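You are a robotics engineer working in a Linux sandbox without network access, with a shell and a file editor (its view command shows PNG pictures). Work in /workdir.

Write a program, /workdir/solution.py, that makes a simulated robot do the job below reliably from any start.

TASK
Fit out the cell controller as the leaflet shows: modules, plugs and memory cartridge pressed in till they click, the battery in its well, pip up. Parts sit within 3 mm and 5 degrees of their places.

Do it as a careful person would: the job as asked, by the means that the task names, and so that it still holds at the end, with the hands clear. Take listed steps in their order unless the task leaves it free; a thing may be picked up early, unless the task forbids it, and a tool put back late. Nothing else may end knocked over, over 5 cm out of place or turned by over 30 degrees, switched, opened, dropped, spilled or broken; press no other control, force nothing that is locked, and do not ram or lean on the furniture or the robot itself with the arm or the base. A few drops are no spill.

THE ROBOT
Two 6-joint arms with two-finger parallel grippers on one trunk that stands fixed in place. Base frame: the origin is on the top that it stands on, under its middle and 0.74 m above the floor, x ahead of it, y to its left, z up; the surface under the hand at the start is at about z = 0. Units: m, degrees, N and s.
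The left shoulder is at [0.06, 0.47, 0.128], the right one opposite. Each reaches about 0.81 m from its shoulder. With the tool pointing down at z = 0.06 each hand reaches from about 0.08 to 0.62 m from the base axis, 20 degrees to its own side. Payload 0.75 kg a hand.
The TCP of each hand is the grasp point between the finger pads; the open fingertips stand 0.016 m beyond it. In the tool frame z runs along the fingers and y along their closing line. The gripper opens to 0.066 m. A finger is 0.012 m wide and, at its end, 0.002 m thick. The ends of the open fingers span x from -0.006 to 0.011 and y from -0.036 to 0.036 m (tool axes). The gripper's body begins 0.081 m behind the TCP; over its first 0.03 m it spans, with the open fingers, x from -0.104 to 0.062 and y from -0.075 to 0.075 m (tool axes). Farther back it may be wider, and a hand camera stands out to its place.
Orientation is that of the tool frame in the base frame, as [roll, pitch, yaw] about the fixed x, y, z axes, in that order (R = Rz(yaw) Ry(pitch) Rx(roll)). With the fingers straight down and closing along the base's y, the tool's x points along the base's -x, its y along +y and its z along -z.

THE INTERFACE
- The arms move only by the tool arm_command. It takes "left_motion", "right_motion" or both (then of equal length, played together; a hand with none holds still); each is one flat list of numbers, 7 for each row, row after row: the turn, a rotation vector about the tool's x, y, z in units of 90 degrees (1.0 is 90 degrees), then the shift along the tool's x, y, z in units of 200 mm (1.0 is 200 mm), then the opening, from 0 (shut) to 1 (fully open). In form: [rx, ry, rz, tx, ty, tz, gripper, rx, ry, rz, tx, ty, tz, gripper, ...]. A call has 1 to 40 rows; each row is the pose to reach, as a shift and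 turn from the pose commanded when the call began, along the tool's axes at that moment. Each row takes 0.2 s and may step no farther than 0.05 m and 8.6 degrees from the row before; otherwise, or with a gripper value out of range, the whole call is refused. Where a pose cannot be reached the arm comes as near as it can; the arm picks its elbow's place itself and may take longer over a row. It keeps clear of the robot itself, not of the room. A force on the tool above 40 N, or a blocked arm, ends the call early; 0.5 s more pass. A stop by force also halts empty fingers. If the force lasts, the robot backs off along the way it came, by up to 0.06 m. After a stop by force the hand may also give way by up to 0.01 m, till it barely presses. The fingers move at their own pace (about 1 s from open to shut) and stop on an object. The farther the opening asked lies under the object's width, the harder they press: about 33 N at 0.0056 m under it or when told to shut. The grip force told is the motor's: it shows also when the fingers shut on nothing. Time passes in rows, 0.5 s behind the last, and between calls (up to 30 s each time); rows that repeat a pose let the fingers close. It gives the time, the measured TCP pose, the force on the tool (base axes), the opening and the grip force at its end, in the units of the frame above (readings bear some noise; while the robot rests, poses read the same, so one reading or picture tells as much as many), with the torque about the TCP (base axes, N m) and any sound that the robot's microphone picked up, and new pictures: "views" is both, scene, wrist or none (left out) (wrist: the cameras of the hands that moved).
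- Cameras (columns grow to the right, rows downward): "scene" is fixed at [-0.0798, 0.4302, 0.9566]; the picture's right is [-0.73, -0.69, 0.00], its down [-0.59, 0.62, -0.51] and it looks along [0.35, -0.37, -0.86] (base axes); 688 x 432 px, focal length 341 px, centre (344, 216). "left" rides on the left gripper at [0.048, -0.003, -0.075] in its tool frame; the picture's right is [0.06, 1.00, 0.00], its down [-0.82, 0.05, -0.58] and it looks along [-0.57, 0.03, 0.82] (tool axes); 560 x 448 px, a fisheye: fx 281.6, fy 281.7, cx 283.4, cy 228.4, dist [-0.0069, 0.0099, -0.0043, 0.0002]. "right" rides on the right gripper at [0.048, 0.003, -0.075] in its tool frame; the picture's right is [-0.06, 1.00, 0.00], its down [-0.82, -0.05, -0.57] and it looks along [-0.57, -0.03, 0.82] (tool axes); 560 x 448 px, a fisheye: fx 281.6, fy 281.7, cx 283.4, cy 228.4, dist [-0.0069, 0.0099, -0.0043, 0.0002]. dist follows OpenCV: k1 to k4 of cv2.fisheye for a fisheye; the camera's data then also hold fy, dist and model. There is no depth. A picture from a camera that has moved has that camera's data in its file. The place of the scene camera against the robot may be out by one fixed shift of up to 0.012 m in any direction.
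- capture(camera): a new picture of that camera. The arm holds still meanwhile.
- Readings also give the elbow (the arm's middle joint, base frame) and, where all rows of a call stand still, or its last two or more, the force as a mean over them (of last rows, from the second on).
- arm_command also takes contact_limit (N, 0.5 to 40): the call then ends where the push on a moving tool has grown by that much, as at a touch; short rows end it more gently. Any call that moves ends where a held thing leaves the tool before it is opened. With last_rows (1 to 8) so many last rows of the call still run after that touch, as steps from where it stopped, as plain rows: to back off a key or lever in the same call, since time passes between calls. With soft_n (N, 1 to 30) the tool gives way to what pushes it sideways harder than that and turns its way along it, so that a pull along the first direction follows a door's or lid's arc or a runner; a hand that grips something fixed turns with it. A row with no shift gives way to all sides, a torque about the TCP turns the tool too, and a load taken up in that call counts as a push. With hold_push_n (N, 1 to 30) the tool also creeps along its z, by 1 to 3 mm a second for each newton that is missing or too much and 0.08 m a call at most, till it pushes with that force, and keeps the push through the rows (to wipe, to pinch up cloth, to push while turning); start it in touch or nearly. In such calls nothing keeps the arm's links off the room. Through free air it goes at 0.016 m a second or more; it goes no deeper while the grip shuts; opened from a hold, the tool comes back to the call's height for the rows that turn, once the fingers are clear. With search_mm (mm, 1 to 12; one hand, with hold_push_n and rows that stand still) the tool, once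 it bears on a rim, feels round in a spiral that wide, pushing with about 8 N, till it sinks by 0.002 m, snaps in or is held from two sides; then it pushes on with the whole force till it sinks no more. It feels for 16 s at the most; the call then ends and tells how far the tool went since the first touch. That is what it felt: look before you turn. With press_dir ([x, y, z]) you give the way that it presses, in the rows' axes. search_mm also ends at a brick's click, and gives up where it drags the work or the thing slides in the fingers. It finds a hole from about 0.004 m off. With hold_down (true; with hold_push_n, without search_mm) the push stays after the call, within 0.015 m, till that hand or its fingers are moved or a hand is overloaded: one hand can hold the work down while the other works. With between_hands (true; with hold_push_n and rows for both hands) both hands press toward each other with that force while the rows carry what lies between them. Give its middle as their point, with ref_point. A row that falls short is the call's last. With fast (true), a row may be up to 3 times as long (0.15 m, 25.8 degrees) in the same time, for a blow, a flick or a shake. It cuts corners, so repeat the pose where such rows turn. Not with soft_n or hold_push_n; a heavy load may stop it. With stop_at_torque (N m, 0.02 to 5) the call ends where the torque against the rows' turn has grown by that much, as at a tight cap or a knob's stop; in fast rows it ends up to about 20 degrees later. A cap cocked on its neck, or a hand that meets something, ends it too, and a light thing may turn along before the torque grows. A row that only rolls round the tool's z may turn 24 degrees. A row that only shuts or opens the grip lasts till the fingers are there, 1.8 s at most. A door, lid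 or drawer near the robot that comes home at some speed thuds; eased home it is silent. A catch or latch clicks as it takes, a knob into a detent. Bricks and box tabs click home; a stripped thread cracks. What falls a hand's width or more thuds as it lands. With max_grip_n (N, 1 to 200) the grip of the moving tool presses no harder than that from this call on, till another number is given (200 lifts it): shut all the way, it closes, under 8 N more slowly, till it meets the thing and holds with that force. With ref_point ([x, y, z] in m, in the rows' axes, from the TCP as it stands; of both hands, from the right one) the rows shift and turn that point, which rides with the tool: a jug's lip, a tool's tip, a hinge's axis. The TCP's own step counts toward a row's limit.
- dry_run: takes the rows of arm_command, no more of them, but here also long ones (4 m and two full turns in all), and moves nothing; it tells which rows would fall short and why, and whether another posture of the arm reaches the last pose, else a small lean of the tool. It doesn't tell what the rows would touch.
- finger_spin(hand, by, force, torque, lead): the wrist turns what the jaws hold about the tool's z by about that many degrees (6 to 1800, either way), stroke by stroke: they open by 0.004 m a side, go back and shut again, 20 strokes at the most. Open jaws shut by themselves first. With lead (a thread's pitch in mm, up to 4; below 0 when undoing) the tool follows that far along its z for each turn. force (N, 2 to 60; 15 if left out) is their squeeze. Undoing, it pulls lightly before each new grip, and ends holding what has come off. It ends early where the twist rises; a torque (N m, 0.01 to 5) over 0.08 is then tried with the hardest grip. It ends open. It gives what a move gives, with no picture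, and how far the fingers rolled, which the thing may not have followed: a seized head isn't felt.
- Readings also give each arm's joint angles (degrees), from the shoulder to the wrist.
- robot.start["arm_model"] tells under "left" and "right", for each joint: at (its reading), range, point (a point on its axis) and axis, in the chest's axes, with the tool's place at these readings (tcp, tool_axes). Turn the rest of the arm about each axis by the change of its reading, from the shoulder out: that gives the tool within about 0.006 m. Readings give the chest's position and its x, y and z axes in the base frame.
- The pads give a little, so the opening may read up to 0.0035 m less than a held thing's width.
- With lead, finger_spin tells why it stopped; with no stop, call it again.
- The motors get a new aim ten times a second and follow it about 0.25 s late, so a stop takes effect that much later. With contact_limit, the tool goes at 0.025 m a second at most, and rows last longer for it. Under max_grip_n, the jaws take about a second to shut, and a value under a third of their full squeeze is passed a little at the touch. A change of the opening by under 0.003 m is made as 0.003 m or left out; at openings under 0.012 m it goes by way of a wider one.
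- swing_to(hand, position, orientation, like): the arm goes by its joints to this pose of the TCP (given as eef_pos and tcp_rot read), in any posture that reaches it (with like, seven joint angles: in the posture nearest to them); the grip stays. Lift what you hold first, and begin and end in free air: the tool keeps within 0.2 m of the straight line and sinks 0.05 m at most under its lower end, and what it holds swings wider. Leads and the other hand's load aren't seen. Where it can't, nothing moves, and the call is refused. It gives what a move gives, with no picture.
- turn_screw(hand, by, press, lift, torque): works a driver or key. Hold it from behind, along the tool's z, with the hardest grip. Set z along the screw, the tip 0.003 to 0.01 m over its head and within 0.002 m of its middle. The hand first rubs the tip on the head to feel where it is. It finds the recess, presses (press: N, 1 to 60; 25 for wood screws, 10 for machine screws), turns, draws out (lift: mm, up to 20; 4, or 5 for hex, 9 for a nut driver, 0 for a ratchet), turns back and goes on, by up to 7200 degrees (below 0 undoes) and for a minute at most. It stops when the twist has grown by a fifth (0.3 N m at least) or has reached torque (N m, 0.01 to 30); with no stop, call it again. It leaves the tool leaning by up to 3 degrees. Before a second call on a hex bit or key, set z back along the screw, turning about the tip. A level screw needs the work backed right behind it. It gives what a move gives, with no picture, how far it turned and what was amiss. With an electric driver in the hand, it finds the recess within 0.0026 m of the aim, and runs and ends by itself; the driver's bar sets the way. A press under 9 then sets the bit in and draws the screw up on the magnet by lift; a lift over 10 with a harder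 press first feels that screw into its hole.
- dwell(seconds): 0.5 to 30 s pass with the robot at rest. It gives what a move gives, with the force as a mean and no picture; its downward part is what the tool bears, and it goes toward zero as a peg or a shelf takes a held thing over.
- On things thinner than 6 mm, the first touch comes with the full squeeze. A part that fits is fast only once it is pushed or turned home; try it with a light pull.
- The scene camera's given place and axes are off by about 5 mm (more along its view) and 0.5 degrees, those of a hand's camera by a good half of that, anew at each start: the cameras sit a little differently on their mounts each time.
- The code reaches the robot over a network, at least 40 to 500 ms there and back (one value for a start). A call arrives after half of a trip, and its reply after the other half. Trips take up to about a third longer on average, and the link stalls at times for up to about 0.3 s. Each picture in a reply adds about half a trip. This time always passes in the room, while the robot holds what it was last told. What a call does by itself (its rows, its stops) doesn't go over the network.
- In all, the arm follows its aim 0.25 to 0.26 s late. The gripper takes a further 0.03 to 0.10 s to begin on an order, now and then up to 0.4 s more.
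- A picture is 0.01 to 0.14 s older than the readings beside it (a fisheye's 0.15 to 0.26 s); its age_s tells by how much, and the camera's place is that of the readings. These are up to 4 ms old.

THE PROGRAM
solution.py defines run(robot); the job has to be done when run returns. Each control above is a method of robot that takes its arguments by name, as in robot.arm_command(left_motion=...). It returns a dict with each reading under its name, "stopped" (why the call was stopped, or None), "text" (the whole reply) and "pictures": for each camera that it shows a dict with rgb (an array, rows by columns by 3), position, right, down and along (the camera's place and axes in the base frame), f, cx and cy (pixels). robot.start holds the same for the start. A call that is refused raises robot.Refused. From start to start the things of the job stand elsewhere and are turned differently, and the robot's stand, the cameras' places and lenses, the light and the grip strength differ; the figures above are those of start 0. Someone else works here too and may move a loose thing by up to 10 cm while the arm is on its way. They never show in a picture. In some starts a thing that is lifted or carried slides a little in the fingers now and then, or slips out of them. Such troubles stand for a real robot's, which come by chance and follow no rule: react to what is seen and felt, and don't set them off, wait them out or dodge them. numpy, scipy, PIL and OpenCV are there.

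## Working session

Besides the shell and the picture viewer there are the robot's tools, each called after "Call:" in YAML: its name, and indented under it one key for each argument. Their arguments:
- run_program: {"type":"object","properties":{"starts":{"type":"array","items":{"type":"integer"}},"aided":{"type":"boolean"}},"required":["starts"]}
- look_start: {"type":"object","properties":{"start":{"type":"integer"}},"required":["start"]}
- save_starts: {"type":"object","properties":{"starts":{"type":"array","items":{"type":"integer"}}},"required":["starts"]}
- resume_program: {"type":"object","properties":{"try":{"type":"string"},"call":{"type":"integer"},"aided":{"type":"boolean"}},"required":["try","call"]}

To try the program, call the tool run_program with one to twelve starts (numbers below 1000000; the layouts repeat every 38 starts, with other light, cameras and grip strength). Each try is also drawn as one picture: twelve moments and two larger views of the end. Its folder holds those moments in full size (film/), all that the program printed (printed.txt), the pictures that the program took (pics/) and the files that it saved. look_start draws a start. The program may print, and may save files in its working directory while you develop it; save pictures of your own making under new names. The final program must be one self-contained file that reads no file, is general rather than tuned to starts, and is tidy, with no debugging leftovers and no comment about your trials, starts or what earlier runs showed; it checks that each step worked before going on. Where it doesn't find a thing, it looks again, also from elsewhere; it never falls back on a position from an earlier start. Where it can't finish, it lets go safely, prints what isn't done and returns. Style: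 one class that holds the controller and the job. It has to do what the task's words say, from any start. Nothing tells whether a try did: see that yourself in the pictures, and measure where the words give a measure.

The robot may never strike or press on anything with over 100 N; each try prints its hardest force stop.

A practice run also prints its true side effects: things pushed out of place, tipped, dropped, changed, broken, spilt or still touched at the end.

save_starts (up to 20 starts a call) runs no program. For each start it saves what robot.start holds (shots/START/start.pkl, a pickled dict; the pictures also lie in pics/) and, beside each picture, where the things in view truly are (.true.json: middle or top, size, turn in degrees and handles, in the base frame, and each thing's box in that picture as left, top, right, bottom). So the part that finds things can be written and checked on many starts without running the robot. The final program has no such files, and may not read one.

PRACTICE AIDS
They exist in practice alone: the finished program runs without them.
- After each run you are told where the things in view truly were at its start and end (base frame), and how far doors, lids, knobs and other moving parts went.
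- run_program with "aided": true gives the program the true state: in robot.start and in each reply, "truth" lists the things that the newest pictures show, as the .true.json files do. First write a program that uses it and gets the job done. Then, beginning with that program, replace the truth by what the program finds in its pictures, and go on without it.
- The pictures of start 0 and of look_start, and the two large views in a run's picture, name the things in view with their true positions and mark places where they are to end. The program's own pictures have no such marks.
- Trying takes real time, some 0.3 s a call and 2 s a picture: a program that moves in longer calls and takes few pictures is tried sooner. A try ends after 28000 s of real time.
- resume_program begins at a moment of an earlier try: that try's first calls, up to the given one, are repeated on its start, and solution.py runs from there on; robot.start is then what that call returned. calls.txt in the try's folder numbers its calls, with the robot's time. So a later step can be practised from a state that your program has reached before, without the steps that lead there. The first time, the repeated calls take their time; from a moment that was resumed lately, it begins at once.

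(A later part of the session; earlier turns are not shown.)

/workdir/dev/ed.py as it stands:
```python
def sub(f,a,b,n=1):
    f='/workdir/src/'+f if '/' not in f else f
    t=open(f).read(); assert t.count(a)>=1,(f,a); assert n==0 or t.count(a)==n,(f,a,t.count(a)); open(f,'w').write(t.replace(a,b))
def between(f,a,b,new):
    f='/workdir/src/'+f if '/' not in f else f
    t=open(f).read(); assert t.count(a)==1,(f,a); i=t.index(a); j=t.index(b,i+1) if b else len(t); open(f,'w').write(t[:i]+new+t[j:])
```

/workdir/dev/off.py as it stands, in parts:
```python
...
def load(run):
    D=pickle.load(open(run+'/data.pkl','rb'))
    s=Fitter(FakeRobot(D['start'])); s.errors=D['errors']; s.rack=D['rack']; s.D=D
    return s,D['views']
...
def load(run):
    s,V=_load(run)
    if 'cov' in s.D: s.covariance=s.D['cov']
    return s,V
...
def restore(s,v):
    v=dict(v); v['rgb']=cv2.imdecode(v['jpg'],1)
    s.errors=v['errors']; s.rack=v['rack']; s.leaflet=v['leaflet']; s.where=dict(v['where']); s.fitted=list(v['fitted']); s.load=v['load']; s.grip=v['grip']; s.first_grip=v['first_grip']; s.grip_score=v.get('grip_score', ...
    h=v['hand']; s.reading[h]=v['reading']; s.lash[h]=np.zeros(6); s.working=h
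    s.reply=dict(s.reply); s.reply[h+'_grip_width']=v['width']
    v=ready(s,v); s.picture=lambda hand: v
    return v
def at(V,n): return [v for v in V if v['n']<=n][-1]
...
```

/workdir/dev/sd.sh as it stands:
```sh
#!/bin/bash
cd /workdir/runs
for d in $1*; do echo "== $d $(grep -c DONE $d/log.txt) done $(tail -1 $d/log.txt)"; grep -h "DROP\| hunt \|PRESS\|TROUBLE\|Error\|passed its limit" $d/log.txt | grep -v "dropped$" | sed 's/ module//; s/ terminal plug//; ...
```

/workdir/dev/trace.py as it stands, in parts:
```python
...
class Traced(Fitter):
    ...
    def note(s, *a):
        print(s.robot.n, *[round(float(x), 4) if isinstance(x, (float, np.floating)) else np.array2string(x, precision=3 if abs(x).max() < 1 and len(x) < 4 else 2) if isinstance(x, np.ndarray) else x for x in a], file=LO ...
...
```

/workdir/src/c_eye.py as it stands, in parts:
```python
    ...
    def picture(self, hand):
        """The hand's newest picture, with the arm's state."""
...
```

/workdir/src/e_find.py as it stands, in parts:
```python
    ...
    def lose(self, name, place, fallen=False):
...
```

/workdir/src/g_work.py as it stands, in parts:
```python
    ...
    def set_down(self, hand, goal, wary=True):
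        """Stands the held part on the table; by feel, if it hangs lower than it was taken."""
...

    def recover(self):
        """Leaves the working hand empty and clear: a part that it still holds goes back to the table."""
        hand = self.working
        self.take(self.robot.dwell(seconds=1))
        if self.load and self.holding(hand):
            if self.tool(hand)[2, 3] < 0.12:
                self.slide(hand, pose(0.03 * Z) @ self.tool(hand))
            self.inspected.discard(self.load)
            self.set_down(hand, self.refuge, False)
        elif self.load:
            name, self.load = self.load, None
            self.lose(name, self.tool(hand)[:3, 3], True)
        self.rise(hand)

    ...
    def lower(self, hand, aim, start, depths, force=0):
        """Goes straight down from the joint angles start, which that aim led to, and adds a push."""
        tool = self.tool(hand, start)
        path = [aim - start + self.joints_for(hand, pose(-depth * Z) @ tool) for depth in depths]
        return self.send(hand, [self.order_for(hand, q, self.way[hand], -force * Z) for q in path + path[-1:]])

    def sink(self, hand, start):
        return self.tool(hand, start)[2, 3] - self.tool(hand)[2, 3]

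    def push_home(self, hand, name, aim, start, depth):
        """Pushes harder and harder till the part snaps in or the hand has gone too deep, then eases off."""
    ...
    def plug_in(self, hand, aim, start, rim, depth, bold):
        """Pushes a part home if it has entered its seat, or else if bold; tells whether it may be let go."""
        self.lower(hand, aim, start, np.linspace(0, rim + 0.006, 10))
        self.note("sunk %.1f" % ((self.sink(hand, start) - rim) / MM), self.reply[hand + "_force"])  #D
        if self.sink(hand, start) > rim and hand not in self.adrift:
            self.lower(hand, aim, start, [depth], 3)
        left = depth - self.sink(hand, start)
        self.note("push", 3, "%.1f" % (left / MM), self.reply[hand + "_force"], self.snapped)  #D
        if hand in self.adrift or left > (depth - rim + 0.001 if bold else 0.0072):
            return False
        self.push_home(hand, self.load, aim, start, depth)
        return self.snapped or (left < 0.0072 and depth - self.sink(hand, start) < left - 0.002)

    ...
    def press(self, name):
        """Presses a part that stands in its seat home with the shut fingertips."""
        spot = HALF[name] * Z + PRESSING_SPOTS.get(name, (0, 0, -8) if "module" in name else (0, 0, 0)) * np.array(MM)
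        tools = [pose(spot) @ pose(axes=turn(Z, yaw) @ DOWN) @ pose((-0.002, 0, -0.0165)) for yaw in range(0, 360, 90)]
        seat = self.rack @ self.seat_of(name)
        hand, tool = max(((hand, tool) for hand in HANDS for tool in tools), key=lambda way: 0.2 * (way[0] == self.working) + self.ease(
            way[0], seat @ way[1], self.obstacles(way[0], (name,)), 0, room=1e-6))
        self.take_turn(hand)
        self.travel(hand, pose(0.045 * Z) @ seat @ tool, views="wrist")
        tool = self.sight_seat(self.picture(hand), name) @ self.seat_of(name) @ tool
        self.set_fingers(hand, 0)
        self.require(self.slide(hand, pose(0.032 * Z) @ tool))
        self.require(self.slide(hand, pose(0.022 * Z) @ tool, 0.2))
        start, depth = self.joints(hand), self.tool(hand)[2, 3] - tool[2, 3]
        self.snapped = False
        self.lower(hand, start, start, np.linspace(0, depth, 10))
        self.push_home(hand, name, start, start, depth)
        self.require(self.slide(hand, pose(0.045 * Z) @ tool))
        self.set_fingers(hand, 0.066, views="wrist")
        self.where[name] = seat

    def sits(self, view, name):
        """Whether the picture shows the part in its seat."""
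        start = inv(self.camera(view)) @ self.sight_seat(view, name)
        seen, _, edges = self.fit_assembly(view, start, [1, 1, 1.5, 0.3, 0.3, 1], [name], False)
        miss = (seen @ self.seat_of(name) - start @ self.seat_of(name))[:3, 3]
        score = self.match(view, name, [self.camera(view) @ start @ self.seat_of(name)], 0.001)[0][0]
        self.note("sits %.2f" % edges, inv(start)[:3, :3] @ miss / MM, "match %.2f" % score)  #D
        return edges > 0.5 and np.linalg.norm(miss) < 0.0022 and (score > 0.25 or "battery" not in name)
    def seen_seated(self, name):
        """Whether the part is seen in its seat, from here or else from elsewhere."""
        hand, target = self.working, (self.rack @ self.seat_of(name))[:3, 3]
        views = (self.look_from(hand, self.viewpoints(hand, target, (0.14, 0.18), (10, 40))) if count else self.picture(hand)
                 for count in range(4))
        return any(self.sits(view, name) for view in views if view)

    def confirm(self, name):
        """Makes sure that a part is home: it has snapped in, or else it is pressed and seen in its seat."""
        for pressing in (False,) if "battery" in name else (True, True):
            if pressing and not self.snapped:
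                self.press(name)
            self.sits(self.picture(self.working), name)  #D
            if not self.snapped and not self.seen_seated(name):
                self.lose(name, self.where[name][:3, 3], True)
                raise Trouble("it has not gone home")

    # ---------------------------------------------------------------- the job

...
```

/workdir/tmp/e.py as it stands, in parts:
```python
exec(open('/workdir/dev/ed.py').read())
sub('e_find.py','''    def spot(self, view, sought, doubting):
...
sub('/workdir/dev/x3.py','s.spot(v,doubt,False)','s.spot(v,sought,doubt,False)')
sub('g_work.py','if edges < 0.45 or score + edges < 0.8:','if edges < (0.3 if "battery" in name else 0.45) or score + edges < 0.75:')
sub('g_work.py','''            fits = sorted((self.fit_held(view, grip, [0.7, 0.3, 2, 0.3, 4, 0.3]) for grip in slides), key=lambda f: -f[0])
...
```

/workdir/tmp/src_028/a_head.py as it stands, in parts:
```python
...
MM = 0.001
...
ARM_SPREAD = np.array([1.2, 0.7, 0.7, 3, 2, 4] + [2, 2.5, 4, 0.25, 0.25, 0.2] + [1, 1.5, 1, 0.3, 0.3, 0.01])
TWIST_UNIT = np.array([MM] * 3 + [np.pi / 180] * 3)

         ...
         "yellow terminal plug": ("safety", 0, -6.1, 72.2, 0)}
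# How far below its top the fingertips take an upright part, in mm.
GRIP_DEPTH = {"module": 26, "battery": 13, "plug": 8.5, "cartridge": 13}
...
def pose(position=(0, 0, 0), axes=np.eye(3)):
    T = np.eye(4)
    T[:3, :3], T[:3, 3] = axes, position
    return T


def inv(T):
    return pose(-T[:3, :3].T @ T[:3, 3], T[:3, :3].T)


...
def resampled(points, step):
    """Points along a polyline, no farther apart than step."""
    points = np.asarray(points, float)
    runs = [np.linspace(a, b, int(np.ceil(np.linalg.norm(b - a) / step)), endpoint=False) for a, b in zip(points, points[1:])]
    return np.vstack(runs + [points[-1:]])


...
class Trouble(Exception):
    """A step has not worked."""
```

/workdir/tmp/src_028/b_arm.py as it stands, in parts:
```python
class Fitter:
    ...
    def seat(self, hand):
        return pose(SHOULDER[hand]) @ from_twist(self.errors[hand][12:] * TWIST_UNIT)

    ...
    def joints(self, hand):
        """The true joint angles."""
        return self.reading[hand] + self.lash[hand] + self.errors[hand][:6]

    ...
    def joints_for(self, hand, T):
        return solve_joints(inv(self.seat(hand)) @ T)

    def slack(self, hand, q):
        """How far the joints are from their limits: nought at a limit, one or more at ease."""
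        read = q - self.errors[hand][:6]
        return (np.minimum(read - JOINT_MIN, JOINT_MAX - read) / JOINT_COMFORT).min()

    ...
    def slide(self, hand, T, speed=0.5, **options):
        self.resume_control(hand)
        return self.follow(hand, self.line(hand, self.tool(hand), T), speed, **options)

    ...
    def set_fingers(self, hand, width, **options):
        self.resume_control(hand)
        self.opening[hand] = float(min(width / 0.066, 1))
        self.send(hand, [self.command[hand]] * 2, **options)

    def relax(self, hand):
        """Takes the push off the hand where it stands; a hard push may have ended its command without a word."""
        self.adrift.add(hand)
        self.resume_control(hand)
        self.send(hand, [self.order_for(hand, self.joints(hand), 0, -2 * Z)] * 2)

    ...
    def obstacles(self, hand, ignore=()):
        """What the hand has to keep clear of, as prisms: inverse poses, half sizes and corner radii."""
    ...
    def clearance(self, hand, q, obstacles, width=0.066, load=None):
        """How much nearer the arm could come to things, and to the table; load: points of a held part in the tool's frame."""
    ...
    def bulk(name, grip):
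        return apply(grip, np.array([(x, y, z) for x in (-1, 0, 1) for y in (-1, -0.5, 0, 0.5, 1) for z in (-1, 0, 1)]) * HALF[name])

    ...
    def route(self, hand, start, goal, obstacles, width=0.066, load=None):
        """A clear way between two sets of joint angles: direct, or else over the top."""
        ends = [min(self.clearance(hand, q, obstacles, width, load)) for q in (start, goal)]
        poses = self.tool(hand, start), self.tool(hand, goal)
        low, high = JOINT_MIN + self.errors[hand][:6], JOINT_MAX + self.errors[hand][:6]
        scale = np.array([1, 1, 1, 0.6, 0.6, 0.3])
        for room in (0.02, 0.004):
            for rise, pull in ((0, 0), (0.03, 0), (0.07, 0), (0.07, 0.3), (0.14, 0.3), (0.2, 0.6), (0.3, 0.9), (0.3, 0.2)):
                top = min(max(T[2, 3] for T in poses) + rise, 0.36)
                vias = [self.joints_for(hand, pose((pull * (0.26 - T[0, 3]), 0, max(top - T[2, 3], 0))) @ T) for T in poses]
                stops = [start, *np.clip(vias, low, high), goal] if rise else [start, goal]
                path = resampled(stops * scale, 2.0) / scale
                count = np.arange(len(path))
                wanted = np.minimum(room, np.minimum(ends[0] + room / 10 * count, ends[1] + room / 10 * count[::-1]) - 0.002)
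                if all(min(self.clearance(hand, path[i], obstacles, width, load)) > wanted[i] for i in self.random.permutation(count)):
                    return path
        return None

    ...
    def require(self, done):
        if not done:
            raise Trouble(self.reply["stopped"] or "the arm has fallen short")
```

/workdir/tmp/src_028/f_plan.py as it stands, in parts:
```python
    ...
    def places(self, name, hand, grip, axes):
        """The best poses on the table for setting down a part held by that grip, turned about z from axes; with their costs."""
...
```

```bash
cd /workdir; dev/sd.sh 029
```

```text
== 029_start183 13 done 868 END t=2299 cpu=451
197 DROP output way | 225 hunt 0.63 0.09 output [ 7.4 0.4 -1.6] tilt 90/90  | 294 T analogue something has been moved | 305 DROP analogue high | 320 hunt 1.70 0.74 analogue [ 6.4 0.1 -1.8] tilt 90/90  | 345 T analogue it faces the other way | 597 DROP red low | 615 hunt 0.83 0.68 red [ 6.4 -1. -1.5] tilt 62/120  | 698 DROP green high | 716 hunt 0.71 0.66 green [ 7.8 -0.8 -0.7] tilt 58/51  | 723 T green the grip has missed | 739 hunt 0.73 0.65 green [ 6.4 -0.5 -0.2] tilt 49/50  | 813 DROP yellow low | 826 hunt 1.40 0.72 yellow [ 3.6 -0.5 -0.7] tilt 89/90 
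== 029_start184 13 done 924 END t=2124 cpu=376
75 DROP power low | 88 hunt 0.89 0.67 power [-2. 0.1 0.2] tilt 4/4  | 88 PRESS power | 102 STOP 40 | 113 T power not gone home | 122 hunt 0.89 0.72 power [-2.8 -0.7 -0.1] tilt 4/4  | 194 DROP processor low | 214 hunt 0.69 0.62 processor [-1.2 -1.1 -0.3] tilt 0/1  | 214 PRESS processor | 225 STOP 40 | 249 DROP input way | 263 hunt 0.97 0.62 input [-2.6 -1. -0.9] tilt 90/90  | 419 T safety SLIP | 430 hunt 1.77 0.76 safety [-1.6 0.5 -0.4] tilt 90/90  | 449 DROP safety high | 462 hunt 1.75 0.77 safety [-2.7 0.6 -0.7] tilt 90/90  | 556 DROP orange low | 569 hunt 1.47 0.64 orange [-3.8 0.2 -1.8] tilt 61/60  | 649 T cartridge slid in the fingers | 684 DROP cartridge low | 698 hunt 1.16 0.66 cartridge [-2.6 -0.2 -1.2] tilt 1/1  | 698 PRESS cartridge | 889 DROP yellow high | 904 hunt 0.78 0.70 yellow [-2.6 -0.3 -0.7] tilt 4/4  | 904 PRESS yellow
== 029_start187 9 done 764 END t=1856 cpu=289
78 T power slid in the fingers | 99 T power SLIP | 112 hunt 0.91 0.76 power [2. 1.2 0. ] tilt 90/90  | 145 DROP power low | 158 hunt 0.88 0.65 power [ 1.8 1.3 -0.2] tilt 2/2  | 158 PRESS power | 247 DROP input low | 262 hunt 1.01 0.69 input [ 2.8 1.6 -0.4] tilt 4/4  | 262 PRESS input | 276 STOP 43 | 300 STOP 43 | 346 DROP output low | 361 hunt 0.98 0.71 output [3.5 0.7 0. ] tilt 90/90  | 393 T output slid in the fingers | 617 DROP cartridge low | 630 hunt 1.18 0.67 cartridge [ 2.1 1.7 -0. ] tilt 1/1  | 630 PRESS cartridge | 683 DROP blue low | 700 hunt 0.81 0.68 blue [1.8 1.1 0. ] tilt 51/49  | 706 T blue there is no clear way | 707 T blue there is no clear way | 708 T blue there is no clear way | 709 T blue there is no clear way | 710 T blue there is no clear way | 711 T blue there is no clear way | 712 T blue there is no clear way | 713 T blue there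 is no clear way | 714 T blue there is no clear way | 715 T blue there is no clear way | 716 T blue there is no clear way | 717 T blue there is no clear way | 718 T blue there is no clear way | 719 T blue there is no clear way | 720 T blue there is no clear way | 721 T blue there is no clear way | 722 T blue there is no clear way | 723 T blue there is no clear way | 724 T blue there is no clear way | 725 T blue there is no clear way | 726 T blue there is no clear way | 727 T blue there is no clear way | 728 T blue there is no clear way | 729 T blue there is no clear way | 730 T blue there is no clear way | 731 T blue there is no clear way | 732 T blue there is no clear way | 733 T blue there is no clear way | 734 T blue there is no clear way | 735 T blue there is no clear way | 736 T blue there is no clear way | 737 T blue there is no clear way | 738 T blue there is no clear way | 739 T blue there is no clear way | 740 T blue there is no clear way | 741 T blue there is no clear way | 742 T blue there is no clear way | 743 T blue there is no clear way | 744 T blue there is no clear way | 745 T blue there is no clear way | 746 T blue there is no clear way | 747 T blue there is no clear way | 748 T blue there is no clear way | 749 T blue there is no clear way | 750 T blue there is no clear way | 751 T blue there is no clear way | 752 T blue there is no clear way | 753 T blue there is no clear way | 754 T blue there is no clear way | 755 T blue there is no clear way | 756 T blue there is no clear way | 757 T blue there is no clear way | 758 T blue there is no clear way | 759 T blue there is no clear way | 760 T blue there is no clear way | 761 T blue there is no clear way
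== 029_start188 13 done 1151 END t=2609 cpu=401
68 T power it cannot be made out | 78 hunt 1.57 0.80 power [ 1.2 0.9 -1. ] tilt 90/90  | 108 DROP power high | 137 hunt 0.87 0.32 power [ 0.8 -1.4 6.5] tilt 74/90  | 149 T power SLIP | 160 hunt 1.32 0.75 power [ 2.4 1.1 -1.1] tilt 92/92  | 271 DROP input way | 284 hunt 1.49 0.72 input [ 1.9 0.6 -0.4] tilt 90/90  | 356 DROP output low | 370 hunt 1.08 0.72 output [ 1.7 -0.1 -0.7] tilt 8/8  | 370 PRESS output | 385 STOP 41 | 410 STOP 41 | 426 T analogue SLIP | 437 hunt 1.73 0.75 analogue [ 1.4 0.3 -0.4] tilt 89/90  | 768 T red it does not go in | 823 T red slid in the fingers | 902 T red it does not go in | 968 T red slid in the fingers | 1087 DROP yellow high | 1100 hunt 1.00 0.74 yellow [ 1.6 1.3 -1.2] tilt 88/90 
== 029_start189 13 done 1112 END t=3047 cpu=512
97 DROP power way | 110 hunt 1.24 0.75 power [-2.4 1.8 -0.3] tilt 90/90  | 184 DROP processor low | 200 hunt 0.77 0.68 processor [-2.9 2.3 -1.3] tilt 1/1  | 200 PRESS processor | 216 STOP 40 | 281 T output SLIP | 293 hunt 1.70 0.75 output [-2.2 2.6 -0.2] tilt 90/90  | 315 T output SLIP | 327 hunt 1.42 0.68 output [-2.3 2.3 -1. ] tilt 66/66  | 355 T output it faces the other way | 363 T output the grip has missed | 429 DROP analogue way | 442 hunt 1.28 0.72 analogue [-2.7 1.6 -0.6] tilt 90/90  | 549 DROP battery high | 563 hunt 1.21 0.70 battery [-4.2 -0.3 0.2] tilt 73/72  | 571 T battery the grip has missed | 581 hunt 1.19 0.66 battery [-4.7 0.3 -0.1] tilt 73/72  | 713 DROP orange low | 726 hunt 1.45 0.74 orange [-2. 2.1 -1.3] tilt 25/26  | 842 DROP blue way | 855 hunt 1.40 0.72 blue [-1. 2.4 -0.6] tilt 2/180  | 938 DROP red low | 961 hunt 0.71 0.65 red [-3.5 2.7 -1. ] tilt 27/28 
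== 029_start190 13 done 1139 END t=2738 cpu=442
74 DROP power low | 87 hunt 0.90 0.66 power [ 1.1 3.2 -0.5] tilt 1/1  | 87 PRESS power | 103 STOP 41 | 138 DROP processor high | 151 hunt 1.45 0.77 processor [ 2.3 2.7 -1.2] tilt 90/90  | 166 T processor it faces the other way | 264 DROP output high | 277 hunt 0.95 0.73 output [ 1.9 2.1 -0.8] tilt 90/90  | 286 T output the grip has missed | 301 hunt 0.96 0.78 output [ 0.9 1.8 -1.3] tilt 90/90  | 322 T output the grip has missed | 341 T output it faces the other way | 359 T output it faces the other way | 454 STOP 41 | 505 DROP analogue high | 518 hunt 1.24 0.73 analogue [2.1 2.5 0. ] tilt 93/93  | 588 DROP safety low | 602 hunt 1.10 0.70 safety [ 1.9 2.1 -0.2] tilt 3/4  | 602 PRESS safety | 643 DROP battery high | 657 hunt 1.25 0.77 battery [-0.7 1.9 0.6] tilt 90/90  | 665 T battery the grip has missed | 678 hunt 1.26 0.72 battery [-0. 3.2 -0.6] tilt 89/90  | 713 T battery the grip has missed | 865 DROP cartridge high | 879 hunt 1.19 0.69 cartridge [ 0.1 1.9 -1.2] tilt 89/90  | 1080 DROP yellow way | 1093 hunt 1.43 0.70 yellow [2.2 1.2 0.1] tilt 88/90 
```

```bash
cd /workdir; awk '$1>=240 && $1<=312' runs/029_start187/log.txt | cut -c1-200; echo ...; awk '$1>=660 && $1<=708' runs/029_start187/log.txt | cut -c1-200
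```

```text
240 grip 0.76 0.00 [ 2.   0.3 17.6] err [ 3.4  2.1 -0.3] tilt 0/0
240 seat 0.71 [-0.91  1.2  -0.35 -0.45 -0.1  -0.18]
240 miss [-0.89 -1.15 50.75] [ 0.25  2.02  6.45 -0.33 -8.33  0.75]
242 grip 0.64 -0.14 [ 1.9  0.3 17.6] err [2.4 0.8 0.8] tilt 1/0
242 seat 0.68 [-0.36  0.51  0.58 -0.52 -0.11 -0.27]
242 miss [-0.34  1.38 -2.03] [ 0.06 -0.2  -0.05 -0.11 -0.18 -0.06]
243 grip 0.62 -0.15 [ 1.9  0.3 17.6] err [2.  1.3 0.4] tilt 1/0
243 seat 0.69 [-1.44  0.11  1.44  0.28  0.13 -0.23]
243 miss [ 0.19 -1.28 -3.31] [-0.35 -0.8   0.72  0.75 -0.33 -0.7 ]
244 grip 0.59 -0.15 [ 1.8  0.3 17.7] err [1.8 1.3 0.3] tilt 1/1
244 seat 0.65 [-0.49  0.17  0.63 -0.5  -0.19 -0.28]
244 miss [ 0.34  2.79 -3.65] [-0.02 -0.13 -0.5  -0.15  0.09 -0.03]
246 grip 0.68 -0.14 [ 1.9  0.3 17.6] err [1.8 1.7 0.7] tilt 1/0
246 seat 0.67 [-0.86  0.18  0.76 -0.49 -0.13 -0.3 ]
246 miss [-0.67  0.78 -1.4 ] [ 0.07 -0.26  0.16 -0.03 -0.32 -0.02]
247 grip 0.67 -0.14 [ 1.9  0.3 17.5] err [2.5 2.2 0.2] tilt 0/0
247 seat 0.67 [-1.51  0.48 -0.05 -0.43 -0.02 -0.29]
247 miss [-0.302 -0.607 -0.045] [ 0.03 -0.09  0.15  0.03 -0.03  0.04]
247 DROP input module low [-0.001 -0.003  0.074]
251 TROUBLE input module dropped
252 lost input module [ 0.145 -0.022  0.147]
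255 gather 0.31 input module err [-8.5 -6.1  2.2] tilt 43/4 
257 gather 0.30 input module err [ 3.8 -7.   5.2] tilt 20/4 
260 gather 0.34 input module err [ 8.8  0.7 -0.9] tilt 4/4 
262 gather 0.36 input module err [ 6.6 -0.9 -0.3] tilt 3/4 
262 hunt 1.01 0.69 input module err [ 2.8  1.6 -0.4] tilt 4/4 
262 PRESS input module
263 seat 0.64 [ 0.26 -0.46 -0.17 -0.49 -0.34  0.22]
268 push 6 9.4 [1.1, 3.8, 17.9] False
269 push 10 9.1 [1.3, 3.6, 18.8] False
270 push 14 9.0 [-0.1, -5.1, 19.0] False
271 push 18 9.0 [-0.3, -2.3, 24.3] False
272 push 22 9.0 [-1.6, -8.9, 25.7] False
273 push 26 9.0 [-0.5, -0.1, 33.7] False
274 push 30 9.0 [-0.5, -5.9, 35.4] False
275 push 34 9.0 [0.3, -5.7, 39.5] False
276    !! arm_command stops so far: 1, the hardest at 43 N | stopped in row 2 (right hand): the force on the tool passed its limit at 43 N (the readings are from after the stop); the commanded pose is
276 push 38 8.8 [1.4, 6.2, 3.7] False
280 seat 0.63 [ 0.86 -0.43 -0.38 -0.42 -0.4   0.14]
280 sits 0.56 [ 0.92 -1.77  0.94] match 0.24
281 seat 0.63 [ 0.61 -0.37 -0.39 -0.54 -0.54  0.13]
281 sits 0.57 [ 1.17 -1.83  0.87] match 0.23
283 seat 0.70 [-0.07  0.01 -0.05 -0.4  -0.47  0.02]
283 sits 0.55 [ 0.28 -0.69  2.29] match 0.18
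285 seat 0.69 [ 0.18  0.75 -0.43 -0.06 -0.35 -0.17]
285 sits 0.51 [-0.3  -1.68 -2.19] match 0.20
287 seat 0.62 [ 0.44  0.66 -0.86 -0.18 -0.43  0.03]
287 sits 0.64 [ 0.58 -0.88 -1.28] match 0.12
288 seat 0.63 [ 0.05  0.45  0.18 -0.25 -0.33  0.24]
293 push 6 9.0 [-1.3, 1.4, 16.4] False
294 push 10 8.9 [0.6, 5.8, 19.7] False
295 push 14 8.5 [-0.5, -1.6, 19.6] False
296 push 18 8.5 [0.6, 0.5, 23.4] False
297 push 22 8.5 [-1.5, -3.3, 26.9] False
298 push 26 8.5 [-0.8, -3.5, 33.8] False
299 push 30 8.4 [-2.0, -7.2, 35.0] False
300    !! arm_command stops so far: 2, the hardest at 43 N | stopped in row 2 (right hand): the force on the tool passed its limit at 43 N (the readings are from after the stop); the commanded pose is
300 push 34 8.9 [0.3, 4.2, 2.2] False
304 seat 0.64 [ 0.45 -0.55 -0.82 -0.51 -0.45  0.14]
304 sits 0.44 [ 1.02 -0.83  1.45] match 0.24
305 seat 0.63 [ 0.33 -0.52 -0.79 -0.5  -0.46  0.13]
305 sits 0.51 [ 1.17 -1.71  1.07] match 0.23
307 seat 0.66 [ 0.06  0.18  0.07 -0.19 -0.42  0.09]
307 sits 0.59 [ 0.12 -0.03  2.98] match 0.19
309 seat 0.61 [-0.32 -0.13 -0.22 -0.23 -0.46  0.35]
309 sits 0.59 [-0.617  0.502  0.028] match 0.14
309 DONE input module err [ 2.8  1.5 -7.8] tilt 0/4 t=740
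311 inspect 1.50 9.2 output module err [ 1.9  2.9 -0. ] tilt 90/90 
...
660 grip 0.78 0.00 [ 1.8  0.1 12.2] err [ 4.5  0.1 -1.8] tilt 90/89
661 set 0.0 [ 0.21  0.62 -0.93 -0.08  0.03  0.1 ] lag 0.9
665 PLAN blue terminal plug right tilt -55 [ 0.018 -0.148] [ 0.023 -0.147  0.01 ] 1 False
666 hover 0.59 0.87 blue terminal plug err [ 3.  -0.7  0. ] tilt 90/90 
667 down [-0.48 -0.31  0.03 -0.02 -0.12  0.15]
667 caught [-0.48 -0.31  0.03 -0.02 -0.12  0.15]
668 shut 0.0308 0.032
668 closed 0.83 [-1.36  0.07  1.44]
669 grip 0.80 0.00 [ 0.6  0.1 17.4] err [ 4.9 -1.9 -1.2] tilt 90/90
670 grip 0.88 0.00 [ 0.5  0.1 17.6] err [ 3.9 -0.1 -1.7] tilt 0/0
671 set 0.0 [ 0.8  -0.21 -0.49  0.14 -0.07 -0.01] lag 0.9
675 PLAN blue terminal plug right tilt 0 [ 0.023 -0.147] [ 0.141 -0.022  0.072] 1 True
676 hover 0.77 0.82 blue terminal plug err [ 4.3 -1.6  0. ] tilt 0/0 
677 down [-0.52  0.71 -0.87 -0.13 -0.13 -0.26]
677 caught [-0.52  0.71 -0.87 -0.13 -0.13 -0.26]
678 shut 0.0308 0.032
678 closed 0.85 [-0.877  0.094  0.435]
679 grip 0.86 0.00 [ 1.5  0.1 18. ] err [ 4.7 -0.7 -1.7] tilt 0/0
680 grip 0.85 0.00 [ 1.5  0.1 18. ] err [ 0.9  1.7 -1.2] tilt 1/1
680 seat 0.58 [ 0.49 -0.19 -0.67 -0.25 -0.03  0.17]
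680 miss [ 2.43  3.87 26.31] [ 0.03  1.22  3.29  0.37 -3.48 -0.71]
682 grip 0.87 0.00 [ 1.5  0.1 17.9] err [ 1.9  1.9 -0.7] tilt 0/1
682 seat 0.59 [ 0.25  0.21  0.46 -0.26 -0.15  0.26]
682 miss [-0.56  0.45  3.67] [-0.05  0.52 -0.08 -0.06  0.08  0.21]
683 grip 0.88 0.00 [ 1.5  0.1 17.9] err [ 1.4  1.6 -1.1] tilt 0/1
683 seat 0.59 [ 0.16  0.29  0.03 -0.13 -0.16  0.24]
683 miss [-0.07  0.14  3.63] [ 0.08  0.61 -0.23 -0.2   0.21  0.68]
683 DROP blue terminal plug low [-0.006 -0.004  0.107]
687 TROUBLE blue terminal plug dropped
688 lost blue terminal plug [ 0.14  -0.022  0.179]
690 gather 0.33 blue terminal plug err [-53.6   8.1 -68.4] tilt 111/49 
693 gather 0.14 blue terminal plug err [-0.8 -1.2 -3.1] tilt 49/49 
696 gather 0.09 blue terminal plug err [-0.9 -1.  -3.5] tilt 132/49 
698 gather 0.18 blue terminal plug err [ 0.5  1.1 -0.9] tilt 130/49 
698 hunt 0.82 0.66 blue terminal plug err [ 2.   2.5 -0.4] tilt 50/49 
700 gather 0.14 blue terminal plug err [ 1.6  0.8 -0.6] tilt 126/49 
700 hunt 0.81 0.68 blue terminal plug err [1.8 1.1 0. ] tilt 51/49 
702 PLAN blue terminal plug right tilt 0 [ 0.142 -0.02 ] [ 0.046 -0.092  0.007] 0 False
703 hover 0.82 blue terminal plug err [ 1.1  1.7 -0.6] tilt 50/49 
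704 down [-1.    0.7  -0.72 -0.08 -0.36 -0.17]
704 caught [-1.    0.7  -0.72 -0.08 -0.36 -0.17]
705 shut 0.0308 0.032
705 closed 0.84 [-1.29  0.08  0.6 ]
706 grip 0.78 0.00 [ 1.2  0.1 18.1] err [ 1.1  1.9 -2.3] tilt 50/49
706 TROUBLE blue terminal plug there is no clear way
707 TROUBLE blue terminal plug there is no clear way
708 TROUBLE blue terminal plug there is no clear way
```

```bash
cd /workdir; awk '$1>=358 && $1<=415' runs/029_start188/log.txt | cut -c1-150 | grep -v "gather\|grip"; grep -h "sits" runs/029*/log.txt | awk '{print $3}' | sort -n | tr '\n' ' '
```

```text
360 TROUBLE output module dropped
361 lost output module [ 0.298 -0.104  0.145]
370 hunt 1.08 0.72 output module err [ 1.7 -0.1 -0.7] tilt 8/8 
370 PRESS output module
371 seat 0.59 [ 0.13  0.06  0.15 -0.76  0.19 -0.12]
376 push 6 8.2 [3.7, 5.1, 17.9] False
377 push 10 8.2 [1.8, 2.2, 16.7] False
378 push 14 8.1 [-0.9, 0.0, 18.4] False
379 push 18 8.1 [3.4, 5.3, 22.4] False
380 push 22 8.0 [2.0, 2.1, 27.6] False
381 push 26 8.0 [-1.5, -1.8, 27.1] False
382 push 30 8.0 [-2.6, -3.9, 31.3] False
383 push 34 8.0 [-4.4, -5.9, 35.2] False
384 push 38 8.0 [-2.5, -5.9, 39.0] False
385    !! arm_command stops so far: 1, the hardest at 41 N | stopped in row 2 (right hand): the force on the tool passed its limit at 41 N (the readin
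385 push 42 7.9 [-1.7, -2.5, 1.3] False
389 seat 0.56 [ 0.44  0.57 -0.92 -0.67  0.16 -0.15]
389 sits 0.45 [-0.59  0.54  1.37] match 0.05
390 seat 0.58 [ 0.48  0.54 -1.   -0.69  0.17 -0.15]
390 sits 0.44 [ 0.984  0.312 -0.884] match 0.06
392 seat 0.52 [-0.2   0.34 -0.37 -0.13 -0.33  0.08]
392 sits 0.44 [ 0.26 -0.36 -1.22] match 0.30
394 seat 0.48 [ 0.12 -0.24 -1.07 -0.09 -0.06 -0.13]
394 sits 0.49 [-2.28  1.61  0.93] match 0.34
396 seat 0.61 [ 0.7   0.74 -0.83 -0.36  0.1  -0.27]
396 sits 0.51 [-0.06 -0.23  1.44] match 0.06
397 seat 0.60 [-0.14  0.52  0.22 -0.65  0.28 -0.16]
402 push 6 8.0 [3.2, 4.8, 17.3] False
403 push 10 8.0 [1.0, 1.3, 16.4] False
404 push 14 8.0 [0.3, 0.4, 18.6] False
405 push 18 8.0 [-3.3, -2.8, 18.4] False
406 push 22 7.9 [-3.0, -2.2, 24.1] False
407 push 26 7.9 [-2.1, -3.0, 27.5] False
408 push 30 7.9 [0.0, 1.3, 33.5] False
409 push 34 7.9 [-1.3, -0.3, 37.3] False
410    !! arm_command stops so far: 2, the hardest at 41 N | stopped in row 2 (right hand): the force on the tool passed its limit at 40 N (the readin
410 push 38 7.9 [-1.9, -1.9, 1.0] False
414 seat 0.60 [ 0.09  0.14 -0.72 -0.69  0.21 -0.15]
414 sits 0.43 [-0.07  1.03 -1.24] match 0.02
415 seat 0.59 [ 0.08  0.11 -0.79 -0.7   0.21 -0.17]
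415 sits 0.43 [-0.12  1.01 -1.14] match 0.02
0.43 0.43 0.44 0.44 0.44 0.45 0.47 0.48 0.49 0.51 0.51 0.51 0.51 0.54 0.54 0.54 0.55 0.56 0.56 0.57 0.57 0.57 0.58 0.59 0.59 0.59 0.61 0.61 0.62 0.62 0.62 0.63 0.63 0.63 0.63 0.64 0.65 0.65 0.65 0.65 0.65 0.65 0.65 0.65 0.66 0.66 0.66 0.67 0.67 0.67 0.68 0.68 0.68 0.68 0.68 0.69 0.69 0.69 0.69 0.69 0.69 0.69 0.70 0.70 0.70 0.70 0.70 0.71 0.71 0.71 0.71 0.72 0.72 0.72 0.73 0.73 0.73 0.73 0.73 0.73 0.73 0.73 0.74 0.74 0.74 0.74 0.74 0.74 0.74 0.74 0.75 0.75 0.75 0.75 0.75 0.75 0.75 0.75 0.75 0.75 0.75 0.76 0.76 0.76 0.76 0.76 0.77 0.77 0.77 0.77 0.77 0.77 0.77 0.77 0.77 0.77 0.77 0.77 0.78 0.78 0.78 0.78 0.78 0.78 0.78 0.78 0.78 0.78 0.78 0.79 0.79 0.79 0.79 0.79 0.79 0.79 0.79 0.79 0.80 0.80 0.80 0.80 0.80 0.80 0.80 0.80 0.80 0.81 0.81 0.81 0.82 0.82 0.82 0.84 0.84 0.85 0.88 0.88 0.89 0.90 0.90 0.90 0.91 0.91 0.92 0.93 
```

```bash
cd /workdir; python3 - <<'E'
import glob,re
for f in sorted(glob.glob('runs/02[79]*/log.txt')):
    L=open(f).read().split('\n')
    for i,l in enumerate(L):
        if ' PRESS ' in l:
            seq=[];out=''
            for m in L[i+1:]:
                w=m.split()
                if len(w)>2 and w[1]=='push': seq.append(w[2]+':'+w[3]+('*' if w[-1]=='True' else ''))
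                if 'DONE' in m or 'TROUBLE' in m: out=m[:80]; break
            print(f[5:17],L[i-1].split('hunt')[-1][:70],'\n    ',' '.join(seq),'\n    ',out)
E
```

```text
027_start181  0.71 0.66 processor module err [-2.3  0.4 -0.3] tilt 6/6  
     6:6.4 10:5.9 14:5.4 18:5.4 22:5.2 26:4.8 30:4.7 34:4.7 
     164 DONE processor module err [-4.   0.5 -0.8] tilt 0/2 t=370
027_start181  1.09 0.69 memory cartridge err [-2.4  0.5 -1.5] tilt 1/2  
     6:5.2 10:5.1 14:4.9 18:4.8 22:3.7 26:1.3* 
     769 DONE memory cartridge err [-3.6 -0.  -0.8] tilt 0/6 t=1873
027_start182  1.08 0.67 analogue module err [ 0.5 -1.4 -0.7] tilt 5/5  
     6:12.5 10:12.4 14:12.4 18:10.6 22:10.3* 
     404 DONE analogue module err [-0.1 -3.4 -0.8] tilt 0/3 t=923
027_start183  1.01 0.74 power module err [ 8.4  0.8 -1. ] tilt 0/0  
     6:7.9 10:7.9 14:7.9 18:7.9 22:7.9 26:7.9 30:7.9 34:7.9 38:7.9 42:7.9 46:7.9 50:7.9 54:7.7 
     111 TROUBLE power module it has not gone home
027_start184  0.95 0.72 power module err [-2.8 -0.5 -0.3] tilt 3/4  
     6:7.8 10:7.8 14:7.8 18:7.7 22:7.7 26:7.7 30:7.7 34:7.7 
     134 DONE power module err [ 1.7 -0.9 -7.8] tilt 0/4 t=289
027_start184  0.65 0.59 processor module err [-1.7 -0.8  0.1] tilt 5/5  
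     6:5.7 10:5.7 14:5.0 18:4.5 22:4.1 26:1.7 30:1.3* 
     217 DONE processor module err [-2.2 -0.9 -0.8] tilt 0/2 t=514
027_start184  1.25 0.70 memory cartridge err [-2.5 -1.7 -1.2] tilt 2/1  
     6:4.1 10:3.7 14:3.7 18:2.8 22:0.4* 
     731 DONE memory cartridge err [-1.9 -2.5  0.2] tilt 0/1 t=1660
027_start185  0.93 0.59 input module err [-4.4  2.3 -1.3] tilt 3/2  
     6:5.8 10:5.7 14:5.5 18:3.6 22:2.2* 
     257 DONE input module err [-4.3  2.4  0.2] tilt 0/0 t=600
027_start185  1.04 0.70 output module err [-3.5  2.6 -0.2] tilt 4/5  
     6:5.5 10:5.4 14:4.4 18:2.9 22:1.2* 
     307 DONE output module err [-3.8  2.4  0.2] tilt 0/0 t=722
027_start186  0.69 0.65 yellow terminal plug err [-1.  -1.5 -0.6] tilt 2/2  
     6:5.0 10:4.5 14:4.3 18:4.2 22:4.0 26:2.9 30:0.3* 
     789 DONE yellow terminal plug err [-1.1 -2.   0.2] tilt 0/0 t=1974
029_start184  0.89 0.67 power module err [-2.   0.1  0.2] tilt 4/4  
     6:8.0 10:8.1 14:8.1 18:8.1 22:7.4 26:7.3 30:7.2 34:7.2 38:7.6 
     113 TROUBLE power module it has not gone home
029_start184  0.69 0.62 processor module err [-1.2 -1.1 -0.3] tilt 0/1  
     6:4.1 10:4.1 14:4.0 18:4.0 22:3.9 26:1.2* 
     230 DONE processor module err [-3.5  0.2 -0.8] tilt 0/3 t=528
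029_start184  1.16 0.66 memory cartridge err [-2.6 -0.2 -1.2] tilt 1/1  
     6:5.0 10:4.5 14:4.4 18:3.6 22:3.4 26:0.9* 30:0.0* 
     715 DONE memory cartridge err [-2.2 -1.3  0.2] tilt 0/0 t=1670
029_start184  0.78 0.70 yellow terminal plug err [-2.6 -0.3 -0.7] tilt 4/4  
     6:4.7 10:4.3 14:4.2 18:4.1 22:4.1 26:3.6 30:3.4 34:-0.5* 
     922 DONE yellow terminal plug err [-2.4 -0.8  0.2] tilt 0/0 t=2117
029_start187  0.88 0.65 power module err [ 1.8  1.3 -0.2] tilt 2/2  
     6:5.1 10:4.8 14:4.8 18:4.7 22:4.2 26:1.4* 30:1.3* 
     175 DONE power module err [1.2 1.5 0.2] tilt 0/0 t=428
029_start187  1.01 0.69 input module err [ 2.8  1.6 -0.4] tilt 4/4  
     6:9.4 10:9.1 14:9.0 18:9.0 22:9.0 26:9.0 30:9.0 34:9.0 38:8.8 6:9.0 10:8.9 14:8.5 18:8.5 22:8.5 26:8.5 30:8.4 34:8.9 
     309 DONE input module err [ 2.8  1.5 -7.8] tilt 0/4 t=740
029_start187  1.18 0.67 memory cartridge err [ 2.1  1.7 -0. ] tilt 1/1  
     6:6.0 10:4.3 14:4.3 18:4.3 22:4.0 26:3.9 30:3.3 34:3.2 38:3.2 42:-0.7* 
     650 DONE memory cartridge err [ 1.8 -0.   0.2] tilt 0/0 t=1540
029_start188  1.08 0.72 output module err [ 1.7 -0.1 -0.7] tilt 8/8  
     6:8.2 10:8.2 14:8.1 18:8.1 22:8.0 26:8.0 30:8.0 34:8.0 38:8.0 42:7.9 6:8.0 10:8.0 14:8.0 18:8.0 22:7.9 26:7.9 30:7.9 34:7.9 38:7.9 
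     417 DONE output module err [ 1.4 -0.1 -7.8] tilt 0/8 t=1035
029_start189  0.77 0.68 processor module err [-2.9  2.3 -1.3] tilt 1/1  
     6:4.9 10:4.6 14:4.3 18:4.2 22:3.6 26:2.7 30:2.5 34:2.2 38:1.8 42:1.7 46:1.2* 
     221 DONE processor module err [-2.9  0.8 -0.8] tilt 0/1 t=570
029_start190  0.90 0.66 power module err [ 1.1  3.2 -0.5] tilt 1/1  
     6:4.6 10:4.1 14:3.9 18:3.9 22:3.3 26:2.3 30:2.2 34:1.9 38:1.9 42:1.1 46:-0.1* 
     108 DONE power module err [0.9 1.3 0.2] tilt 0/0 t=257
029_start190  1.10 0.70 safety module err [ 1.9  2.1 -0.2] tilt 3/4  
     6:5.3 10:5.3 14:5.3 18:5.3 22:4.8 26:4.2 30:0.8* 34:0.5* 
     620 DONE safety module err [1.4 1.3 0.2] tilt 0/2 t=1451
```

```bash
cd /workdir; export OMP_NUM_THREADS=1 OPENBLAS_NUM_THREADS=1; python3 - <<'E'
exec(open('dev/off.py').read())
s,V=load('runs/029_start187')
v=at(V,706); restore(s,v); goal=v['origin']; h='right'; name=s.load
tool=pose(-0.0015*Z)@goal@inv(s.first_grip)
ob=s.obstacles(h); ld=s.bulk(name,s.grip)
print('start',s.clearance(h,s.joints(h),ob,0.032,ld), s.joints(h), s.tool(h))
for up in (0,0.02,0.035,0.05,0.07,0.1,0.15,0.2):
    q=s.joints_for(h,pose(up*Z)@tool); print(up,q,s.slack(h,q),np.array(s.clearance(h,q,ob,0.032,ld)),np.array(s.clearance(h,q,ob)))
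for up in (0,0.02,0.035,0.05,0.07,0.1,0.15,0.2):
    q=s.joints_for(h,pose(up*Z)@s.tool(h)); print(up,q,s.slack(h,q),np.array(s.clearance(h,q,ob,0.032,ld)),np.array(s.clearance(h,q,ob)))
print(s.route(h,s.joints(h),s.joints_for(h,pose(0.035*Z)@tool),ob,0.032,ld) is not None, s.route(h,s.joints(h),s.joints_for(h,pose(0.07*Z)@tool),ob,0.032,ld) is not None)
E
```

```text
start (np.float64(0.031685681600833335), np.float64(0.10806277725759467)) [ 78.238  21.357  77.634   3.29   81.839 -13.8  ] [[ 0.027 -0.998 -0.06   0.142]
 [-1.    -0.027 -0.001 -0.018]
 [-0.     0.06  -0.998  0.14 ]
 [ 0.     0.     0.     1.   ]]
0 [112.375  11.548 131.277 -65.867  40.773 -59.035] 1.3634981262921602 [ 0.02  -0.002] [0.008 0.003]
0.02 [112.379   8.212 130.509 -61.726  42.59  -64.572] 1.390948674727783 [0.024 0.018] [0.011 0.023]
0.035 [112.383   5.862 129.749 -58.864  44.134 -68.504] 1.4180702072746658 [0.027 0.033] [0.013 0.038]
0.05 [112.387   3.651 128.837 -56.224  45.812 -72.231] 1.450664486922933 [0.028 0.048] [0.016 0.053]
0.07 [112.392   0.934 127.388 -53.055  48.228 -76.873] 1.5024125071503345 [0.03  0.068] [0.018 0.073]
0.1 [112.399  -2.629 124.736 -49.021  52.146 -83.159] 1.5971361694508255 [0.036 0.098] [0.022 0.103]
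0.15 [112.411  -7.165 119.11  -43.97   59.165 -92.074] 1.7980390901664431 [0.044 0.148] [0.034 0.153]
0.2 [112.423  -9.979 112.065 -40.557  66.481 -99.514] 2.049671298970845 [0.044 0.198] [0.034 0.203]
0 [ 78.238  21.357  77.634   3.29   81.839 -13.8  ] 2.2563728375261163 [0.032 0.108] [0.04 0.12]
0.02 [ 78.243  20.841  74.583   3.267  85.4   -13.59 ] 2.1474187570999095 [0.04  0.128] [0.04 0.14]
0.035 [ 78.247  20.618  72.053   3.258  88.147 -13.429] 2.0570710707560864 [0.04  0.143] [0.04  0.155]
0.05 [ 78.25   20.549  69.294   3.257  90.971 -13.265] 1.958530147682916 [0.04  0.158] [0.04 0.17]
0.07 [ 78.255  20.719  65.21    3.268  94.878 -13.037] 1.8126619771606625 [0.04  0.178] [0.04 0.19]
0.1 [ 78.263  21.64   58.003   3.319 101.154 -12.665] 1.5552669406962205 [0.04  0.208] [0.04 0.22]
0.15 [ 78.275  25.993  40.996   3.56  113.784 -11.858] 0.6033434589551433 [0.04  0.258] [0.04 0.27]
0.2 [ 78.288  37.077  11.227   4.414 132.425 -10.301] -1.2607082235701028 [0.038 0.291] [0.038 0.291]
False True
```

```bash
cd /workdir; python3 - <<'E'
exec(open('/workdir/dev/ed.py').read())
between('b_arm.py','''        for room in (0.02, 0.004):
''','''                path = resampled(stops * scale''','''        for room, ventures in ((0.02, 0), (0.004, 80)):
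            for rise, pull, shake in (*DETOURS, *self.random.uniform(0, (0.2, 0.6, 10), (ventures, 3))):
                top = min(max(T[2, 3] for T in poses) + rise, 0.36)
                vias = [self.joints_for(hand, pose((pull * (0.26 - T[0, 3]), 0, max(top - T[2, 3], 0))) @ T) for T in poses]
                stops = [start, *np.clip(vias + shake * self.random.normal(size=(2, 6)), low, high), goal] if rise else [start, goal]
''')
sub('a_head.py','''TWIST_UNIT = ''','''# Ways round things, in the order they are tried: rise in m, share of the way drawn in, and random turn of the joints.
DETOURS = ((0, 0, 0), (0.03, 0, 0), (0.07, 0, 0), (0.07, 0.3, 0), (0.14, 0.3, 0), (0.2, 0.6, 0), (0.3, 0.9, 0), (0.3, 0.2, 0))
TWIST_UNIT = ''')
sub('g_work.py','''            self.inspected.discard(self.load)
            self.set_down(hand, self.refuge, False)
''','''            self.inspected.discard(self.load)
            self.put_back(hand)
''')
sub('g_work.py','''    def recover(self):
''','''    def put_back(self, hand):
        """Sets the held part down at its refuge; where that fails, it chooses another one for the next time."""
        try:
            self.set_down(hand, self.refuge, False)
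        finally:
            if self.load:
                self.refuge = next((T for _, T in self.places(self.load, hand, self.first_grip, self.refuge[:3, :3])), self.refuge)

    def recover(self):
''')
sub('g_work.py','''        """Presses a part that stands in its seat home with the shut fingertips."""''','''        """Presses on a part in its seat with the shut fingertips; tells whether it has snapped in, or was felt to be down."""''')
sub('g_work.py','''        self.lower(hand, start, start, np.linspace(0, depth, 10))
        self.push_home(hand, name, start, start, depth)
        self.require(self.slide(hand, pose(0.045 * Z) @ tool))
        self.set_fingers(hand, 0.066, views="wrist")
        self.where[name] = seat
''','''        self.lower(hand, start, start, np.linspace(0, depth, 10))
        self.lower(hand, start, start, [depth], 6)
        left = depth - self.sink(hand, start)
        self.note("felt %.1f" % (left / MM))  #D
        if left < GUIDED:
            self.push_home(hand, name, start, start, depth)
        else:
            self.relax(hand)
        self.require(self.slide(hand, pose(0.045 * Z) @ tool))
        self.set_fingers(hand, 0.066, views="wrist")
        self.where[name] = seat
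        return self.snapped or left < 0.0025
''')
sub('g_work.py','''left > (depth - rim + 0.001 if bold else 0.0072):''','''left > (depth - rim + 0.001 if bold else GUIDED):''')
sub('g_work.py','''(left < 0.0072 and depth''','''(left < GUIDED and depth''')
sub('a_head.py','''# How far below its top the fingertips''','''GUIDED = 0.0072  # a part that has less far to go is past the rim of its seat
# How far below its top the fingertips''')
between('g_work.py','''    def confirm(self, name):''','''    # ---------------------------------------------------------------- the job''','''    def confirm(self, name):
        """Makes sure that a part is home: it has snapped in, or else it is both felt and seen to be down in its seat."""
        down = self.snapped or "battery" in name or self.press(name) or self.press(name)
        self.sits(self.picture(self.working), name)  #D
        if not (self.snapped or (down and self.seen_seated(name))):
            self.lose(name, self.where[name][:3, 3], True)
            raise Trouble("it has not gone home")

''')
E
export OMP_NUM_THREADS=1 OPENBLAS_NUM_THREADS=1; python3 - <<'E'
exec(open('/workdir/dev/off.py').read())
s,V=load('runs/029_start187')
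v=at(V,706); restore(s,v); goal=v['origin']; h='right'; name=s.load
tool=pose(-0.0015*Z)@goal@inv(s.first_grip)
ob=s.obstacles(h); ld=s.bulk(name,s.grip)
for i in range(8):
    t=time.time(); p=s.route(h,s.joints(h),s.joints_for(h,pose(0.035*Z)@tool),ob,0.032,ld); print(p is not None and (len(p), min(min(s.clearance(h,q,ob,0.032,ld)) for q in p)), time.time()-t)
t=time.time(); print(s.places(name,h,s.first_grip,goal[:3,:3])[0], time.time()-t)
E
```

```text
(103, np.float64(0.0043571116751737835)) 0.3686411380767822
(95, np.float64(0.012957616727491192)) 0.312298059463501
(79, np.float64(0.015647119243801452)) 0.29999303817749023
(99, np.float64(0.01088270369089374)) 0.5001108646392822
(89, np.float64(0.021912680210352524)) 0.26821470260620117
(68, np.float64(0.008357295608361579)) 0.20688533782958984
(124, np.float64(0.006768980802316466)) 0.307603120803833
(89, np.float64(0.01831056958381215)) 0.3257739543914795
(np.float64(2.1466247795525453), array([[ 0.   , -0.651, -0.759,  0.029],
       [ 0.   ,  0.759, -0.651, -0.117],
       [ 1.   , -0.   ,  0.   ,  0.007],
       [ 0.   ,  0.   ,  0.   ,  1.   ]])) 1.2497625350952148
```

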